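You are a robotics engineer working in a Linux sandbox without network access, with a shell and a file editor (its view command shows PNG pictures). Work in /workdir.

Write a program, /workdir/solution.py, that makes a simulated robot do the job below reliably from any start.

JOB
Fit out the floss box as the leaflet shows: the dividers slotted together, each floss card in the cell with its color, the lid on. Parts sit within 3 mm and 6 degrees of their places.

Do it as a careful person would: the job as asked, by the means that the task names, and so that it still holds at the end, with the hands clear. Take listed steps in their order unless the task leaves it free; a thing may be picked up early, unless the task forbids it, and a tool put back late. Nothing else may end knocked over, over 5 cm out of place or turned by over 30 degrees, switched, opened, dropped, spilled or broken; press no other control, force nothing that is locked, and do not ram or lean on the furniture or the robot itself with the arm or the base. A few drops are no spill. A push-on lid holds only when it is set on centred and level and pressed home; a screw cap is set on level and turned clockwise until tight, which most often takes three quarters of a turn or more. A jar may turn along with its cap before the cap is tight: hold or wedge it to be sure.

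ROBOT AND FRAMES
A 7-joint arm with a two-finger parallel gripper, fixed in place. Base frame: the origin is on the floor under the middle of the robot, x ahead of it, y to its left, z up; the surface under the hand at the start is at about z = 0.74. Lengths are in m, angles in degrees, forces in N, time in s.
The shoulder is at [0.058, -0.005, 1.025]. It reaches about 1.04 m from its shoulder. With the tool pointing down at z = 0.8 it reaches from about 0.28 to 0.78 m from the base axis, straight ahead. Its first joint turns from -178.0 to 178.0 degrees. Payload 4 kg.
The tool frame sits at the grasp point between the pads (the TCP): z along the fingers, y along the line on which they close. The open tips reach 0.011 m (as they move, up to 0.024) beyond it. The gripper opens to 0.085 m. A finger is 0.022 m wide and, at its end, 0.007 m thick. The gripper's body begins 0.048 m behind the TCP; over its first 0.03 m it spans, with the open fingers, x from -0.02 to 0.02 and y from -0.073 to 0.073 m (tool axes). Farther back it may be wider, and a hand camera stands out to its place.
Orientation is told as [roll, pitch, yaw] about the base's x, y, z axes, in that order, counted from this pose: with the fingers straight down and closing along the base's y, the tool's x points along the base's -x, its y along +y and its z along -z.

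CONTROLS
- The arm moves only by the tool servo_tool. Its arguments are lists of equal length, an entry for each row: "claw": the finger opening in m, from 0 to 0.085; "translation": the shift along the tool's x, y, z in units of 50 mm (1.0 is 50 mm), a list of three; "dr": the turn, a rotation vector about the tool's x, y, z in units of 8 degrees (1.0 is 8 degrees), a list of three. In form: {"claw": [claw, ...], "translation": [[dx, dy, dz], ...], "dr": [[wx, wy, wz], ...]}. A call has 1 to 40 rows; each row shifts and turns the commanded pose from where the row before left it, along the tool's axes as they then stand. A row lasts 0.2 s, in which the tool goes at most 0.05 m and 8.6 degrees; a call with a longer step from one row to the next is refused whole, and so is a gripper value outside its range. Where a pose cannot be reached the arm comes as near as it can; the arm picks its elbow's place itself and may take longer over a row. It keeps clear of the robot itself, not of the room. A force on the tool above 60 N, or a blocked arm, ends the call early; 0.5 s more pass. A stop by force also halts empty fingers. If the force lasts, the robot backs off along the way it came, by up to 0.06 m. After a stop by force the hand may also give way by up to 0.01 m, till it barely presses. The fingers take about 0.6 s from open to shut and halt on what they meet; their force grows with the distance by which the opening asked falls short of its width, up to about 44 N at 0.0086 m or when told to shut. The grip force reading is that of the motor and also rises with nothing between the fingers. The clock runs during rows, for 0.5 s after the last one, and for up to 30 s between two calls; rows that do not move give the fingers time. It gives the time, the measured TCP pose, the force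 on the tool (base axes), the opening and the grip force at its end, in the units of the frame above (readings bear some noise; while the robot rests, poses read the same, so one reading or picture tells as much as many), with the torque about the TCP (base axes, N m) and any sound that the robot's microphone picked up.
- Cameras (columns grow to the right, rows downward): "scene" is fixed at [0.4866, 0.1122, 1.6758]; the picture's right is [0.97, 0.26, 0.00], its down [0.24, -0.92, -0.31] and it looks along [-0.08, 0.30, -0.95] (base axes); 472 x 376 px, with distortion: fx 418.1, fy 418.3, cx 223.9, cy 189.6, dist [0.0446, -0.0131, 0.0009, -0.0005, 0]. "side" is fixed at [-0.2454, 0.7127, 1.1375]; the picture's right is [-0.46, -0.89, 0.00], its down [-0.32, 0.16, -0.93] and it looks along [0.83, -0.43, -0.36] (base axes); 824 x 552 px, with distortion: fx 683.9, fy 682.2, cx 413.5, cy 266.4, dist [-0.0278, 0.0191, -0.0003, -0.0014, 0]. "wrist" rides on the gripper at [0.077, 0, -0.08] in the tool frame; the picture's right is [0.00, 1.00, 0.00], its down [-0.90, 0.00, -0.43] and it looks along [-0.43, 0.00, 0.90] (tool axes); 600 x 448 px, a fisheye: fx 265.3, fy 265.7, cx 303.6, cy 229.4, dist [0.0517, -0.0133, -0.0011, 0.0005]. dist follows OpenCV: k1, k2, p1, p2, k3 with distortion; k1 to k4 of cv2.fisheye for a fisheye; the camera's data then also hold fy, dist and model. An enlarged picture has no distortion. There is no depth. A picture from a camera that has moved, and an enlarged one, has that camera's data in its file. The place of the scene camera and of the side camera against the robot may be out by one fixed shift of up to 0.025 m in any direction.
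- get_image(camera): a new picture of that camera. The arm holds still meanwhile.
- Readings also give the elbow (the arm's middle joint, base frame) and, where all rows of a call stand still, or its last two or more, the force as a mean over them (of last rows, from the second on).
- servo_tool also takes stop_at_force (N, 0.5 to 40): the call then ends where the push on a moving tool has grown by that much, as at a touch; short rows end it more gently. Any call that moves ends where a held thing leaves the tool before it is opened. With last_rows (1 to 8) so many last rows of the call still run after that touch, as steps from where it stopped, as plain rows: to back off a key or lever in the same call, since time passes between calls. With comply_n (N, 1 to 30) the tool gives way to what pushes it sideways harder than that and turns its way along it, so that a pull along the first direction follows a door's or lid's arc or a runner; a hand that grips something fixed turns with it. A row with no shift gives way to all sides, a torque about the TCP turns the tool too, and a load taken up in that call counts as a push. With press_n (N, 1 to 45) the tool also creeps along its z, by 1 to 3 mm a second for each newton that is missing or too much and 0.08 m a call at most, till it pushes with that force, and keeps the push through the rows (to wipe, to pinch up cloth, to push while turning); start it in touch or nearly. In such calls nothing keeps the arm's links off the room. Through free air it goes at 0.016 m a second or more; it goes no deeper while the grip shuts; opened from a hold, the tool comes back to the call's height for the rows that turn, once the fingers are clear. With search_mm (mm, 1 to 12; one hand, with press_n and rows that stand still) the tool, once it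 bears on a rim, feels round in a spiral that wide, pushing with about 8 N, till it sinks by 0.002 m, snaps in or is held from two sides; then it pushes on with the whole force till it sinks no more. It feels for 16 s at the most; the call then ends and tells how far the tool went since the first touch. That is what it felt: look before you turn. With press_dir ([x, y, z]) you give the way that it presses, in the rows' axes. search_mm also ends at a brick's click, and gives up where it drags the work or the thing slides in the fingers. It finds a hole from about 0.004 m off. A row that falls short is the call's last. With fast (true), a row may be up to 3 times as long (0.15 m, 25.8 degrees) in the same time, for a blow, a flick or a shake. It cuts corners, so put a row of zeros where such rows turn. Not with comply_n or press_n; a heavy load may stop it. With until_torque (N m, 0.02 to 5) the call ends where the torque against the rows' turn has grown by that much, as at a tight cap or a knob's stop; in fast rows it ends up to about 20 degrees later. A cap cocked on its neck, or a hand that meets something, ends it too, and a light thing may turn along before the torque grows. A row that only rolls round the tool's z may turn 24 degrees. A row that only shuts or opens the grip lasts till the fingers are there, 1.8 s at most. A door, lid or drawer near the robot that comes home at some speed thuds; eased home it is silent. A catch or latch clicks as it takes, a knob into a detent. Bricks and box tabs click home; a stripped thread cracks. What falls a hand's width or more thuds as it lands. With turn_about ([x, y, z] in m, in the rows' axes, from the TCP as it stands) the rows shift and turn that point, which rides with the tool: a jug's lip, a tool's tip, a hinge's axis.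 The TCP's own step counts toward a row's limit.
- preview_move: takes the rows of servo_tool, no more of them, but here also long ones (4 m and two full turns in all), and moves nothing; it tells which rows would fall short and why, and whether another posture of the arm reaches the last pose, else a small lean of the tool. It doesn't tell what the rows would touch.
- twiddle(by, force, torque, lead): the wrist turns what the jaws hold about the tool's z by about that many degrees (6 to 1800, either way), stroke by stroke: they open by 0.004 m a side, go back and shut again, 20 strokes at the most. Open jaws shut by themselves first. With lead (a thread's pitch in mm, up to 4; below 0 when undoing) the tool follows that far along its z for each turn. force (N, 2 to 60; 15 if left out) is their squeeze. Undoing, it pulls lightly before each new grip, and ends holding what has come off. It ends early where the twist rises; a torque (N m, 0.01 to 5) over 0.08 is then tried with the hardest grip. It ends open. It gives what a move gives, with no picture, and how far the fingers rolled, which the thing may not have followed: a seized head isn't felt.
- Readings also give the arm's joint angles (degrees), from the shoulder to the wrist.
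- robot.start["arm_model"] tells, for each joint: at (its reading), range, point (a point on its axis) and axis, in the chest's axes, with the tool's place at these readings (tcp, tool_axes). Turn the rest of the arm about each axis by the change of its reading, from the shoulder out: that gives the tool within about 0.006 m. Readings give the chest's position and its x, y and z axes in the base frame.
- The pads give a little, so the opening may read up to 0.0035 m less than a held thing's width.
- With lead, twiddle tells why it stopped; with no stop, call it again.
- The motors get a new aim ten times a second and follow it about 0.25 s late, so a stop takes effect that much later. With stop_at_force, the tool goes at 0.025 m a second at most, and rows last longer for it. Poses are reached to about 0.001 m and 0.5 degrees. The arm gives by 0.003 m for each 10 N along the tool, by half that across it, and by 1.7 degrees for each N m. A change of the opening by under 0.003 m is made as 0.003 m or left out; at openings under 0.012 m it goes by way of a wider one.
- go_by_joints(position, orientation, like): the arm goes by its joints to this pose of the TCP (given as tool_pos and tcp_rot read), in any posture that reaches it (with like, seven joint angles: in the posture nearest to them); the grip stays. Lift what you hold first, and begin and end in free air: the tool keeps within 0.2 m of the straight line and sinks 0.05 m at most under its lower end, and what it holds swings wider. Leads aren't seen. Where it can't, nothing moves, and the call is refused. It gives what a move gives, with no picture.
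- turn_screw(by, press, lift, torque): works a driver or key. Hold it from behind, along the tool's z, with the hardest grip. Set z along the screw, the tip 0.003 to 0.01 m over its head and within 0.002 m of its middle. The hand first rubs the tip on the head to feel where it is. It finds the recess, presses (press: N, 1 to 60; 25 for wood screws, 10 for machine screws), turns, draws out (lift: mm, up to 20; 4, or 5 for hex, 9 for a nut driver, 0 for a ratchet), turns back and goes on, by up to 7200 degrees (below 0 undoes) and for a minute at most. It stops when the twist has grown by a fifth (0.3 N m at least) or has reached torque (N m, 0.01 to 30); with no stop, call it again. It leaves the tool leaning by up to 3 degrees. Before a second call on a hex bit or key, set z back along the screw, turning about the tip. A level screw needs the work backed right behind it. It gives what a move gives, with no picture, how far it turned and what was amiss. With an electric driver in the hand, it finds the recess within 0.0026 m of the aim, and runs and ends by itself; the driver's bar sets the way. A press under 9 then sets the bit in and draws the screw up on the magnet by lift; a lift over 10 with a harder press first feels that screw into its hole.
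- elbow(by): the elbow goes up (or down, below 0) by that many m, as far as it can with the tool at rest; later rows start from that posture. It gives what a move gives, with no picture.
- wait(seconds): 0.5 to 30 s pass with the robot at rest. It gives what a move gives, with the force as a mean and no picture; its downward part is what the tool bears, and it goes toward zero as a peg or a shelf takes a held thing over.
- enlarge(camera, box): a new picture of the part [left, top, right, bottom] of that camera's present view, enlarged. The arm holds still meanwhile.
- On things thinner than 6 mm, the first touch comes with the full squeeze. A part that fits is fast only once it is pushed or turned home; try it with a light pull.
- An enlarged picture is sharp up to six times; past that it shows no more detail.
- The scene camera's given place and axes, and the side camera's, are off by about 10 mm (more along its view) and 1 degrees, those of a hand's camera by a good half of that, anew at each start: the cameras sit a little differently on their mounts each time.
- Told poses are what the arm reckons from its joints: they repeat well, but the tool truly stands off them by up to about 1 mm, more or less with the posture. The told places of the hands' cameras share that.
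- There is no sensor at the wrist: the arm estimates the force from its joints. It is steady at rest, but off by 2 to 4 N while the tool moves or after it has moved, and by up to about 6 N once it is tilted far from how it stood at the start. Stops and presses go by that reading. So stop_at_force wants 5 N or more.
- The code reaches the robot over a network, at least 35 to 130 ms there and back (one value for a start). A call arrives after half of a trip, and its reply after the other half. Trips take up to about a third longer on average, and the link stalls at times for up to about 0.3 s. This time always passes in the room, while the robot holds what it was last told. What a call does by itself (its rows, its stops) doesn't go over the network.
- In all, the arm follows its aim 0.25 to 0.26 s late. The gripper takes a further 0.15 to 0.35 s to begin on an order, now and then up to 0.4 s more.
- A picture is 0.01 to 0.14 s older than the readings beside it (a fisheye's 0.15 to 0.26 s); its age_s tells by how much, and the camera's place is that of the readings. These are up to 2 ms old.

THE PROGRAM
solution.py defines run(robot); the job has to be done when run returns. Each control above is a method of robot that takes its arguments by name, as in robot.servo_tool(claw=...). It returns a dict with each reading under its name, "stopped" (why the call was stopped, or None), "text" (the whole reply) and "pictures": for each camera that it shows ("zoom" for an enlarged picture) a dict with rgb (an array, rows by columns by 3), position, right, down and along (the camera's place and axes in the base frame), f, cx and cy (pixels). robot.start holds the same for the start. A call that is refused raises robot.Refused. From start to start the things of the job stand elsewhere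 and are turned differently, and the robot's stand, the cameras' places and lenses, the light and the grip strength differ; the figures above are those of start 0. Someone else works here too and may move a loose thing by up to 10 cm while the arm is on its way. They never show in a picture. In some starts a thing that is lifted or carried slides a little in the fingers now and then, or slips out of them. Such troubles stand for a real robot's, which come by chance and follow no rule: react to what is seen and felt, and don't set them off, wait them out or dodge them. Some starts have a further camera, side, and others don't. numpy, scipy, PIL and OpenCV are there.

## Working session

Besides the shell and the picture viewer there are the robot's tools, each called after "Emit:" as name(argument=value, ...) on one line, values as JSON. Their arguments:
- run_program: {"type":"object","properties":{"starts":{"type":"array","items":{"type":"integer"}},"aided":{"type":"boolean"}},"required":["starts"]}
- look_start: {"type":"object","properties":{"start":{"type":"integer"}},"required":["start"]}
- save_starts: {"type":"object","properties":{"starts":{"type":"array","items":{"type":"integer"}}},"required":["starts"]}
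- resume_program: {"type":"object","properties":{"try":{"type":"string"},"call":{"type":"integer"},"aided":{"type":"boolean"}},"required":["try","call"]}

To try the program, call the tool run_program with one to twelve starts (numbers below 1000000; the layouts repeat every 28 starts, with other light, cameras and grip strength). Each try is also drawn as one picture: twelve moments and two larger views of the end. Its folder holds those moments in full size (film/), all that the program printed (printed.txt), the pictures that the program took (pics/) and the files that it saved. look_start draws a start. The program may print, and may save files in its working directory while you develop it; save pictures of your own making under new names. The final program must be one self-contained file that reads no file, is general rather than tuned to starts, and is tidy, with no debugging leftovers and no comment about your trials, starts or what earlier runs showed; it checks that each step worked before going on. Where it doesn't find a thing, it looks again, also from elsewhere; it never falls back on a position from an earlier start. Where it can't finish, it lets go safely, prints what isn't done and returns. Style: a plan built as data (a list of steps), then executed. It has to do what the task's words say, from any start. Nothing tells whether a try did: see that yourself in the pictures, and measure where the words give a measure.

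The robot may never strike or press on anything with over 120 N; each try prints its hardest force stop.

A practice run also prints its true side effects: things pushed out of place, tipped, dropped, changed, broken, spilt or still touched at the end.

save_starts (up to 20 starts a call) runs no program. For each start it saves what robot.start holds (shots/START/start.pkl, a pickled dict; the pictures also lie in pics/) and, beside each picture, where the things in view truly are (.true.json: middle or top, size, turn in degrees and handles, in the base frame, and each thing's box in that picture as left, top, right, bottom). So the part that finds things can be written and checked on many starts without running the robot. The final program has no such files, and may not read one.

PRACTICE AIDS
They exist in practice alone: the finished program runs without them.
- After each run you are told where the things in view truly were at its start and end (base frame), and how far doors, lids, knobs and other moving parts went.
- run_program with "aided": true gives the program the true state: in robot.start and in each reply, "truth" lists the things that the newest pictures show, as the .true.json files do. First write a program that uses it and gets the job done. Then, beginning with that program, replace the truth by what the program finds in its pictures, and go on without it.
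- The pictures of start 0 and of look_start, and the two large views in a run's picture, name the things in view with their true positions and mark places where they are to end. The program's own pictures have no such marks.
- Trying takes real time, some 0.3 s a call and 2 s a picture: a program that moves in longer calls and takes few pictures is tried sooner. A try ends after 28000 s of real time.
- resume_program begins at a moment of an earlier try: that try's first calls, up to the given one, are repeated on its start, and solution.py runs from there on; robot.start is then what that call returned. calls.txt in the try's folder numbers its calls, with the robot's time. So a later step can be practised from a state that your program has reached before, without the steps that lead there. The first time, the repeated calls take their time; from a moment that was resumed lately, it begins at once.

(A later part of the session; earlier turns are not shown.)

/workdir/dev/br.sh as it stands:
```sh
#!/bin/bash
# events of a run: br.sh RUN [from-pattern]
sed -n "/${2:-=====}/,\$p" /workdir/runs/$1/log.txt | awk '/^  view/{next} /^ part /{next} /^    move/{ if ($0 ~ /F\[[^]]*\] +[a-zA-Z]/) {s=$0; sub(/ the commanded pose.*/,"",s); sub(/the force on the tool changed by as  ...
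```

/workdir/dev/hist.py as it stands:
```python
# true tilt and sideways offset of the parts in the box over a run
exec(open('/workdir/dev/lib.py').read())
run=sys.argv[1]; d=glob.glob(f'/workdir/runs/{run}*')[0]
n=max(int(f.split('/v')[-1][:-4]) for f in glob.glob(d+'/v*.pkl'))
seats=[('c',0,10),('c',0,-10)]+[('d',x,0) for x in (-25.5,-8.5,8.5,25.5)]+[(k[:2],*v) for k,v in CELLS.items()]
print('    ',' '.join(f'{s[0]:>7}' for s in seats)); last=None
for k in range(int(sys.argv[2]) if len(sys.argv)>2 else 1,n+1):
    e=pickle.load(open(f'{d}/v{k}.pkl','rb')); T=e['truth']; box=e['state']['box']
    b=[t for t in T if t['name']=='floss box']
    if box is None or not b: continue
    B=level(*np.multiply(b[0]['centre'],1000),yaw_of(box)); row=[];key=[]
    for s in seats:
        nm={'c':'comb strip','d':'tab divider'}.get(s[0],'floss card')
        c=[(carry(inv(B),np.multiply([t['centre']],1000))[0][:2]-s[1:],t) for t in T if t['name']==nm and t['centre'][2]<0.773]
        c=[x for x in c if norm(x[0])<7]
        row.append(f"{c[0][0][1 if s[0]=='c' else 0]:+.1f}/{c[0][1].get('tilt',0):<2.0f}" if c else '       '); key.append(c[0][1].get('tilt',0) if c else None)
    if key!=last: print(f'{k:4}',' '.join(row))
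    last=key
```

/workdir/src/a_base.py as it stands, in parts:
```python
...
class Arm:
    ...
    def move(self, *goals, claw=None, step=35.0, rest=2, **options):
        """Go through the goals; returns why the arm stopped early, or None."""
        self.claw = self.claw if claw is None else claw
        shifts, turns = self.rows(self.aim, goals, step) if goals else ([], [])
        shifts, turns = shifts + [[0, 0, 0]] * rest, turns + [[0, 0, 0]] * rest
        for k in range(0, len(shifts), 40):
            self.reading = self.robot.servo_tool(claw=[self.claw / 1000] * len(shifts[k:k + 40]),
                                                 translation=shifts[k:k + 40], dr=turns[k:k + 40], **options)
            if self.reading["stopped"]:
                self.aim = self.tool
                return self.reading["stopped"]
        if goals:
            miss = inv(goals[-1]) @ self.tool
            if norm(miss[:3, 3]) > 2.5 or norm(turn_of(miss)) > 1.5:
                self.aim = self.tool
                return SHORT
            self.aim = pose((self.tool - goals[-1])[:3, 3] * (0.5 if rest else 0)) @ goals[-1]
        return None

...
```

View /workdir/dev/a.png

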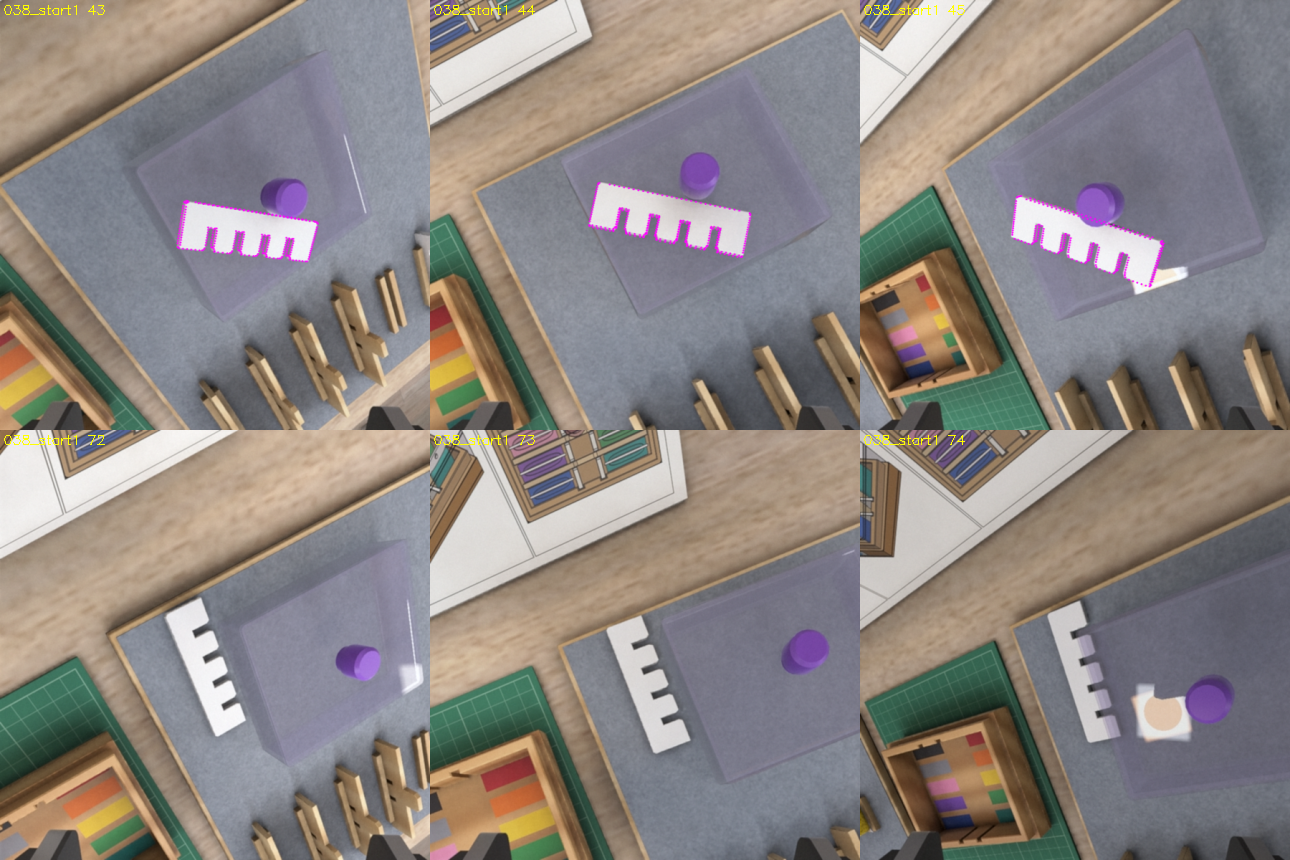

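```bash
cd /workdir; dev/br.sh 038_start0 "= red card" | grep -v "refit box" | sed 's/servo_tool//; s/ w1.5//; s/scoop//; s/TILT//' | cut -c1-75 | awk '{printf "%s |", $0} END{print ""}' | sed 's/  */ /g' | cut -c1-7000
```

```text
===== red card call 151 cpu 47 |===== orange card call 168 cpu 48 | c180 red -1.9/6 |===== yellow card call 185 cpu 49 |===== green card call 202 cpu 50 | c214 yel -1.3/6 gre -1.3/5 | c215 gre +0.8/1 | c216 gre +2.9/6 | take green card lean 6 cost 4 claw 16 False | c224 gre +0.8/0 |===== teal card call 230 cpu 52 | c242 gre -2.0/6 tea -2.0/4 | c243 tea -0.6/0 | c244 tea +2.3/7 | take teal card lean 7 cost 4 claw 16 False | c252 tea +0.1/0 |===== blue card call 258 cpu 53 |===== purple card call 275 cpu 54 |===== pink card call 292 cpu 55 |===== grey card call 309 cpu 57 |===== black card call 326 cpu 58 |===== check of the contents call 343 cpu 59 | take red card lean 6 cost 4 claw 12 False | c362 red +0.2/0 | c363 red -1.2/4 | c364 red -0.5/1 | c365 red -2.6/6 | take red card lean 6 cost 8 claw 12 False | c373 red -0.5/0 | c374 red -1.9/5 | c375 red -0.5/0 | take yellow card lean 0 cost 45 claw 10 True | c387 yel -0.1/2 | c390 yel +0.6/0 | take green card lean 0 cost 32 claw 10 True | c403 gre -0.1/2 | c408 gre -1.5/6 | take green card lean 0 cost 39 claw 10 True | c415 gre -0.1/2 | c418 yel +2.0/4 gre +0.6/0 | c419 yel -2.2/9 | take blue card lean 6 cost 5 claw 6.5 False | take yellow card lean 0 cost 32 claw 10 True | c467 yel -1.5/7 | c468 yel +0.6/2 | c471 yel +0.6/0 |===== lid call 522 cpu 88 | lid [668.4 307.5 750. ] y44.9 t0.0 0.6756543517112732 | lid hold [-1.7 -0.1 63.5] [ 0.3 0. 150.4] q0.61 | move c548 t790.9 [469.3 416.9 838.4] [-0.2 0. 0. 59.6] e[-0.2 0.2 9. | lid hold [-1.7 1.2 61.8] [ -1.9 3.5 141.7] q0.64 | move c555 t799.9 [471.8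 416.6 830.4] [ 0.1 2.5 0. 51.1] e[-0.6 0.4 2. | move c556 t801.4 [472.6 415.6 854. ] [ 0.1 3.5 0. 51.2] e[ 0.2 -0.6 -3. | lid hold [-1.6 1.4 62.6] [ -1.7 3.6 141.3] q0.84 | move c563 t810.0 [470.6 414.3 830.8] [-0. 2.9 0. 51.1] e[0. 0.2 2.5] | lid hold [-1.5 1.5 63.1] [ -1.5 3.8 141.1] q0.81 | move c571 t821.8 [468.8 413.3 829. ] [ 0.1 2.8 0. 51.1] e[-0.1 0.2 15. | lid hold [-1.4 1.8 62.8] [ -1.3 3.8 140.6] q0.83 | move c579 t833.5 [466.9 412. 829. ] [-0.4 3. 0. 50.9] e[-1.2 -0.5 15. |TROUBLE the lid does not go on | lay_down lid call 579 | move c580 t837.6 [600.2 328.3 829.9] [-0.1 0.6 0. 0. ] e[-0.1 -0.7 -2. | lid [599.7 327.4 749.7] y71.1 t0.0 0.6833289861679077 | lid hold [ 0.5 -1.6 64.9] [ 1.5 -3.4 134.9] q0.83 | move c632 t900.3 [464.4 408.8 833.5] [ 0.1 -2.2 0. 45.4] e[ 0.5 -0.2 2. | move c633 t901.9 [462.7 409.2 857.8] [-0.3 -3.3 -0. 44.7] e[-1.2 0.2 -2. | lid hold [ 0.6 -1.6 65.3] [ 1.6 -3.2 134.8] q0.82 | move c640 t910.4 [464.6 408.3 834. ] [-0.3 -2.5 -0. 45.4] e[0.8 0.2 3. ] | move c641 t911.9 [463.3 407.5 857.6] [-0.2 -3.2 -0. 45.3] e[-0.5 -0.6 -3. | lid hold [ 0.5 -1.6 65. ] [ 1.6 -3.2 134.8] q0.83 | move c646 t916.5 [466.2 407.8 844.1] [-0.2 -2.7 -0. 45.6] e[0.9 0.6 3.4] | c648 c1 -0.1/2 c2 +0.1/2 d1 -0.7/4 d2 -0.7/4 d3 -0.7/4 d4 -0.7/4 red -2 | c649 c1 -0.1/0 c2 +0.1/0 d4 -0.0/2 red -2.3/6 gre -2.4/9 tea -2.4/7 pur | move c649 t921.1 [466.5 407.2 839.4] [ 0.4 -3. 0. 44.9] e[ 1.2 -0. 8. | lid hold [ 0.9 -3.1 67.2] [ 2.2 -3.8 134.6] q0.80 | move c657 t933.7 [464.8 407.2 830.5] [-0.5 -3.3 -0. 44.8] e[-0.3 -0.2 12. | lid [465.8 406.9 763. ] y135.7 t0.0 0.6544557809829712 | read teal card v197 False q0.22 [ 0. -1.7 0.1] [-10.7 -0. 0. ] ERR[ | read purple card v198 False q0.10 [ 0. -0.5 0. ] [ 0. -0. -0.] ERR[ 2. | read pink card v199 False q0.10 [0. 0.2 0. ]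 [ 0. -0. -0.] ERR[ 1. -2.5 | read purple card v199 False q0.14 [-0. -0.5 0. ] [ 0. -0. -0.] ERR[ 1.7 | read grey card v203 False q0.21 [-0. -0.3 0. ] [ 0. 0. -0.] ERR[ 1. - | read pink card v203 False q0.19 [0. 0.2 0. ] [ 0. 0. -0.] ERR[ 0.8 -3. | read black card v207 False q0.19 [-0. -0.3 0. ] [ 0. 0. -0.] ERR[ 0.9 | read grey card v207 False q0.09 [-0. -0.3 0. ] [ 0. 0. -0.] ERR[ 1.1 - | read black card v208 False q0.19 [-0. -0.3 0. ] [ 0. -0. -0.] ERR[ 1.3 | lay_down lid call 705 | lid [599.3 327.8 749.9] y-58.2 t0.0 0.5888518691062927 | take red card lean 6 cost 5 claw 6.5 False | c732 red -1.7/9 | take red card lean 10 cost 9 claw 12 False | c744 d1 +0.0/2 | c746 red +0.4/0 | pry orange card call 753 | c756 ora -0.8/3 | c757 ora -2.9/9 | pry orange card call 760 | c763 ora +0.6/1 | c764 ora -3.0/9 | pry orange card call 767 | pry orange card call 774 | c777 ora -0.1/1 | pry yellow card call 783 | pry yellow card call 790 | pry yellow card call 797 | pry yellow card call 804 | c807 d2 +0.0/2 d3 -0.0/2 gry -2.7/8 | pry yellow card call 811 | c814 yel +2.0/1 | c815 yel -2.3/11 | take green card lean 12 cost 33 claw 6.5 False | c824 d1 +0.0/0 d3 +0.7/0 d4 +0.7/0 pur +2.9/5 | c826 gre -0.1/0 | take teal card lean 0 cost 26 claw 10 True | c837 tea -0.2/1 | pry blue card call 847 | pry blue card call 854 | take blue card lean 7 cost 5 claw 6.5 False | take blue card lean 6 cost 13 claw 6.5 False | take purple card lean 0 cost 31 claw 10 True | c889 pur +0.7/0 | take pink card lean 0 cost 27 claw 10 True | c902 pur +2.9/9 | c903 pin +0.8/1 | take grey card lean 0 cost 28 claw 10 True | c916 gry -1.2/6 | c917 gry +0.9/0 | take black card lean 7 cost 0 claw 12 False | c930 bla -1.3/10 | c932 bla +0.8/1 | c933 bla +2.2/4 | c934 bla +0.8/0 | take yellow card lean 0 cost 41 claw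 10 True | c959 d2 +0.7/0 yel +0.6/4 | c963 yel +0.6/7 | c964 yel -0.8/1 | take purple card lean 0 cost 32 claw 10 True | c979 pur +1.5/6 | c980 pur +0.1/0 | lid hold [ 0.9 0. 63.3] [ 0.2 -0.2 -104.8] q0.80 | c1037 pur +3.6/9 | move c1037 t1479.2 [464.6 406.5 826.3] [ 0.3 -0.3 0. -13.9] e[ 0.3 0 | lid [465.4 406.6 762.9] y136.3 t0.0 0.6587545871734619 | read pink card v296 False q0.14 [0. 0.3 0. ] [ 0. 0. -0.] ERR[-0.5 -0.6 | read grey card v297 False q0.19 [ 0. -0.2 0. ] [ 0. 0. -0.] ERR[-0.6 - | read black card v301 False q0.14 [ 0. -0.2 0. ] [-0. 0. -0.] ERR[-0.4 | read grey card v301 False q0.17 [ 0. -0.2 0. ] [-0. 0. -0.] ERR[-1.2 - | lay_down lid call 1087 | lid [599.7 328.3 749.5] y151.6 t0.0 0.6093693971633911 | take purple card lean 0 cost 36 claw 10 True | c1126 pur +1.5/5 | c1127 pur -0.6/1 | c1130 pur +2.2/4 | c1131 pur +0.8/1 | take blue card lean 7 cost 5 claw 16 False | lid hold [-0.2 0.1 62.5] [-0. -0. 75.2] q0.82 | move c1227 t1715.1 [464.9 405.2 825.5] [ -0.2 0.3 0. -13.7] e[-0.2 -0 | lid [464. 405.2 763.5] y136.3 t0.0 0.710121750831604 | read purple card v368 False q0.20 [ 0. -0.7 0. ] [0. 0. 0.] ERR[-0.2 0 | read pink card v369 False q0.14 [0. 0.3 0. ] [ 0. 0. -0.] ERR[-1.1 -1.2 | read grey card v370 False q0.19 [ 0. -0.5 0. ] [0. 0. 0.] ERR[-0.8 -1. | read black card v374 False q0.16 [ 0. -0.7 0. ] [0. 0. 0.] ERR[-0.2 -0. | read grey card v374 False q0.18 [ 0. -0.5 0. ] [0. 0. 0.] ERR[-1.1 -1.1 |END cpu 237 |
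```

```bash
cd /workdir; cat dev/x4.py dev/x5.py; for r in 0 7 5; do echo start $r; grep -h "felt\|^ box" runs/038_start$r/log.txt | cut -c1-100; sed -n '/= red card/,/check of the contents/p' runs/038_start$r/log.txt | grep -A1 " w1.[0-9] " | grep -B1 " w8\.[0-9] " | grep " w8" | awk '{print $2,$4,$5,$6}' | tr '\n' ' '; echo; done; grep "refit .* card" runs/038_start0/log.txt | grep "\[4[4-9]" | head -8 | cut -c1-150
```

```text
def run(robot):
    j=resumed(robot,0,'024_start0/s146.pkl'); a=j.arm
    part=[p for p in j.parts if p.name=='red card'][0]
    def tr():
        t=min((x for x in Dev.truth if x['name']=='floss card'),key=lambda x:norm(np.multiply(x['centre'],1000)-part.middle)); return t['tilt']
    j.locate(part); out={}
    for k in range(80):
        h,w=[(2.5,w) for w in (2.6,3.3,4.0,'sweep')][k%4]
        try:
            if tr()>0 or k%8==0: j.locate(part)
            g=j.choose(part,top_grasps(CARD,part.pose)); j.take(part,g); z0=a.tool[2,3]
            seat=j.handy(CARD,j.box.pose@part.seat,j.hold,0); T=seat@inv(j.hold); T[2,3]=z0
            j.move(raised(T,5),step=4,rest=1); a.move(raised(T,h),step=1,stop_at_force=7,rest=1)
            j.held=None
            if w=='sweep':
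                w1=a.grip(5.5); t1=tr(); s=(w1-1.5)/2-0.2; c=a.aim
                a.move(c@pose((0,s,0)),c@pose((0,s,0)),c@pose((0,-s,0)),c@pose((0,-s,0)),c,step=.7,rest=0); w2=a.width
            else: a.grip(8); t1=tr(); w2=a.grip(w)
            t2=tr(); a.move(a.aim@pose((0,0,-8)),step=2,rest=0); t3=tr(); part.pose=seat
            out.setdefault((h,w),[]).append(f'w{w2:.1f}:{t1}/{t2}/{t3}')
        except Trouble as e: say('stop',e); break
    for h in out: say('res',h,*out[h])
def run(robot):
    j=resumed(robot,0,'032_start0/v38.pkl'); a=j.arm; part=j.parts[3]
    part.pose=pickle.load(open('/workdir/runs/032_start0/v38.pkl','rb'))['state']['parts'][3][1]
    def tr():
        t=min((x for x in Dev.truth if x['name']=='tab divider'),key=lambda x:norm(np.multiply(x['centre'],1000)-part.middle)); return t['centre'],t['tilt']
    g=j.choose(part,top_grasps(DIVIDER,part.pose))
    # hand frame at the edge
    edge=carry(part.pose,np.array([[0,0,38.]]))[0]; out=part.pose[:3,2].copy(); out[2]=0; out/=norm(out); up=np.array([0,0,1.])
    axis=np.cross(up,out)
    def hand(roll,at,depth,off):
        z=-(np.cos(np.radians(roll))*up+np.sin(np.radians(roll))*out); x=axis*np.sign(axis@g.tool[:3,0]); y=np.cross(z,x); T=np.eye(4); T[:3,:3]=np.c_[x,y,z]
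        T[:3,3]=at+(depth-24)*z+off*y*np.sign(y[2]); return T
    roll,depth,mode=CONF
    T=hand(roll,edge,depth,3); j.travel(T@pose((0,0,-22)),gap=5,claw=18); j.touch(T); say('entered',tr())
    if mode=='arc':
        ang=np.radians(90-roll); way=[hand(roll,edge+38*((np.cos(t)-1)*out+np.sin(t)*up),depth,3+3*t/ang) for t in np.linspace(0,ang,5)[1:]]
        j.move(*way,step=3,rest=1); say('lifted',tr())
    say('width',a.grip(0),a.reading['wrist_force'],tr()); a.move(raised(a.aim,25),step=5); say('width',a.width,tr())
    if a.width<1: return
    j.held,j.hold=part,g.hold; j.check_hold(); j.measure_hold(); say('hold',(inv(g.hold)@j.hold)[:3,3],turn_of(inv(g.hold)@j.hold))
CONF=(50,9,'direct')
start 0
 felt 749.050537240689 748.7053652487765
 box [469.9 413.6 748.7] y-45.0 t0.0 ERR[-0.1 -0.4  0.2] ty-45.0 tt0 mount [ 9.8 -1.  12.7] [-0.5  0
c163 [468.7 461.5 809.2] c197 [492.8 437. 809.9] c225 [504.9 424.6 808.3] c253 [516.7 413.4 808.1] c270 [470.8 366.5 808.8] c287 [459.7 378.5 810.2] c304 [446.9 390.8 809.2] c321 [434.9 403. 809.4] c338 [423.2 414.4 809.4] 
start 7
 felt 748.4040892229478 748.8053652487765
 box [434.8 378.6 748.8] y-44.7 t0.0 ERR[-0.2  0.6  0.3] ty-45.0 tt0 mount [  3.3  -1.2 -13.7] [ 0.1
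c153 [432.6 424.9 809.6] c170 [445. 413.1 809.9] c187 [457.1 401. 809.7] c204 [469.7 389.6 809.7] c221 [481.8 377.7 809.9] c238 [436.1 331.3 808.8] c255 [423.7 342.5 809.6] c289 [399.4 366.7 809.2] 
start 5
 felt 748.6474159607499 747.8053652487765
 box [540.4 342.8 747.8] y-45.2 t0.0 ERR[-0.6 -0.2 -0.7] ty-45.0 tt0 mount [2.8 3.9 6.5] [-0.1  0.9 
c171 [551.5 378.7 809. c205 [575.3 353.9 808.8] c239 [540.1 296.5 806.6] c273 [516.5 321.4 809.1] c290 [504.7 333.5 809.3] c311 [493. 345.3 809.5] 
  refit red card v[47] q0.96 True [336.7 603.1 750.3] y-135.0 t0.0 d[-0.2 -0.2 -0. ][ 0.  -0.   0.6] ERR[-0.3 -0.9  0.8] ty-45.0 tt0
  refit red card v[49] q0.89 True [468.6 460.9 793.1] y-134.9 t0.3 d[ 0.1 -0.1 -0.4][-0.  -0.4  0. ] ERR[-0.3 -0.  -0.4] ty-45.0 tt0
  refit orange card v[53] q0.84 True [480.8 449.3 795.9] y-134.5 t0.2 d[ 0.1  0.  -0.3][ 0.1 -0.4 -0. ] ERR[-0.2  0.3  0.4] ty-44.0 tt0
  refit yellow card v[57] q0.90 True [491.8 436.3 796.5] y-134.9 t0.5 d[ 0.1 -0.1  0.2][-0.1 -0.2  0. ] ERR[-0.   0.4  1. ] ty-45.0 tt0
  refit blue card v[71] q0.84 True [470.9 366.6 795.2] y-134.5 t0.5 d[ 0.2 -0.  -0.3][-0.  -0.4 -0. ] ERR none near
  refit purple card v[75] q0.74 True [459.3 378.5 796. ] y-134.7 t0.1 d[ 0.1 -0.   0.9][-0.   0.1 -0. ] ERR[0.4 0.4 0.5] ty-45.0 tt0
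  refit pink card v[79] q0.80 True [446.7 390.8 794.8] y-134.9 t0.2 d[-0.2 -0.  -0.7][0. 0. 0.] ERR[-0.3 -0.2 -0.7] ty-45.0 tt0
```

```bash
cd /workdir; sed -n '/= orange card/,/= yellow card/p' runs/038_start0/log.txt | grep -v "  view" | cut -c1-150 | tail -14; sed -n '/= green card/,/= teal card/p' runs/038_start0/log.txt | grep -v "  view" | cut -c1-150 | sed -n 9,20p;  python dev/hist.py 038_start0 40 | head -8
```

```text
    move c177 t298.4 [480.7 449.2 854.9] [ 0.1 -0.1  0.  -1.6] e[0.2 0.6 0.1] w1.5 j[ 21  68 -14] F[-0.4, -0.2, 2.1]  
    move c178 t301.4 [480.2 449.1 812.6] [ 0.1 -0.1  0.  -1.6] e[-0.3  0.5 -0. ] w1.5 j[ 22  63 -15] F[0.2, -2.2, 2.3]  
    move c179 t303.0 [481.2 449.7 810.2] [ 0.1 -0.1  0.  -1.6] e[0.7 1.1 0.6] w1.5 j[ 22  63 -14] F[-0.4, -0.4, 1.8]  
  TILT c180 servo_tool red -1.9/6
    move c180 t304.3 [481.2 449.7 810.2] [ 0.1 -0.1  0.  -1.6] e w8.0 j[ 22  63 -14] F[-0.4, -0.4, 1.8]  
    move c181 t306.0 [481.2 449.3 810. ] [ 0.1 -0.1  0.  -1.5] e w4.1 j[ 22  63 -14] F[0.3, -0.5, 0.9]  
    move c182 t307.4 [480.8 448.9 818.1] [ 0.1 -0.1  0.  -1.5] e[-0.  -0.2  0.2] w4.1 j[ 22  64 -14] F[-0.6, 0.8, -0.3]  
    move c183 t308.4 [481.1 448.9 828.4] [ 0.1 -0.1  0.  -1.5] e[ 0.3 -0.2 -0.3] w4.1 j[ 21  65 -14] F[-1.0, -0.3, 1.7]  
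    move c184 t310.0 [470.6 453.2 855.6] [ 0.2  0.1  0.  -2.5] e[-0.3 -0.2  0.4] w85.2 j[ 20  68 -14] F[-0.2, -1.7, 0.8]  
  refit box v[54] q0.76 True [469.7 413.5 748.7] y-44.7 t0.0 d[ 0.1 -0.4  0. ][-0.   0.  -0.1] ERR[-0.3 -0.5  0.2] ty-45.0 tt0
  read red card v54 True q0.71 [0.  0.4 0.1] [-5.7  0.  -1. ] ERR[-1.3 -0.8  0.2] ty-45.0 tt6
  read orange card v54 True q0.92 [ 0. -0.  0.] [0. 0. 0.] ERR[-1.6 -1.5  0.2] ty-44.0 tt0
 settled orange card False [0. 0.]
===== yellow card call 185 cpu 49
  refit box v[60] q0.76 True [469.7 413.8 748.7] y-44.7 t0.0 d[ 0.1 -0.   0. ][-0. -0. -0.] ERR[-0.3 -0.2  0.2] ty-45.0 tt0
  refit green card v[61] q0.83 True [504.3 425.3 797.1] y-134.7 t0.4 d[0.2 0.  0.6][-0.  -0.3 -0. ] ERR[-0.6  0.4  0.6] ty-45.0 tt0
    move c211 t346.1 [504.8 425.4 853.9] [-0.   0.1  0.   1.4] e[0.2 0.5 0. ] w1.5 j[ 21  69 -10] F[-2.5, 0.1, 1.2]  
    move c212 t349.1 [504.4 425.4 812.9] [ 0.1 -0.4  0.   1.3] e[-0.2  0.5  0.2] w1.5 j[ 22  63 -12] F[-0.6, -0.3, 1.0]  
    move c213 t350.7 [504.8 424.5 809.8] [ 0.1 -0.4  0.   1.4] e[ 0.2 -0.4  0.1] w1.5 j[ 22  62 -12] F[-0.8, 1.8, 0.8]  
  TILT c214 servo_tool yel -1.3/6 gre -1.3/5
    move c214 t351.9 [504.7 424.5 809.7] [ 0.1 -0.4  0.   1.4] e w8.0 j[ 22  62 -12] F[-0.9, 2.1, 0.8]  
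  TILT c215 servo_tool gre +0.8/1
    move c215 t353.5 [504.7 424.5 809.7] [ 0.1 -0.4  0.   1.4] e w4.1 j[ 22  62 -12] F[-0.9, 2.0, 0.9]  
  TILT c216 servo_tool gre +2.9/6
    move c216 t355.1 [504.7 424.6 818.5] [ 0.1 -0.4  0.   1.4] e[ 0.  -0.1  0.8] w4.1 j[ 21  63 -11] F[-0.6, -1.0, 1.6]  
    move c217 t356.0 [504.6 425.2 828.8] [ 0.1 -0.4  0.   1.5] e[-0.1  0.5  0.2] w4.1 j[ 23  65 -12] F[-0.8, -0.7, 0.0]  
           c       c       d       d       d       d      re      or      ye      gr      te      bl      pu      pi      gr      bl
  40 -0.1/0  +0.1/0  +0.0/0  +0.7/0  +0.7/0  +0.7/0                                                                                 
  50 -0.1/0  +0.1/0  +0.0/0  +0.7/0  +0.7/0  +0.7/0  +0.2/0                                                                         
  54 -0.1/0  +0.1/0  +0.0/0  +0.7/0  +0.7/0  +0.7/0  -1.9/6  +0.2/0                                                                 
  58 -0.1/0  +0.1/0  +0.0/0  +0.7/0  +0.7/0  +0.7/0  -1.9/6  +0.2/0  +0.2/0                                                         
  62 -0.1/0  +0.1/0  +0.0/0  +0.7/0  +0.7/0  +0.7/0  -1.9/6  +0.2/0  -1.3/6  +2.9/6                                                 
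  63 -0.1/0  +0.1/0  +0.0/0  +0.7/0  +0.7/0  +0.7/0  -1.9/6  +0.2/0  -1.2/6  +0.8/0                                                 
  67 -0.1/0  +0.1/0  +0.0/0  +0.7/0  +0.7/0  +0.7/0  -1.9/6  +0.2/0  -1.2/6  -2.0/7  +2.3/7                                         
```

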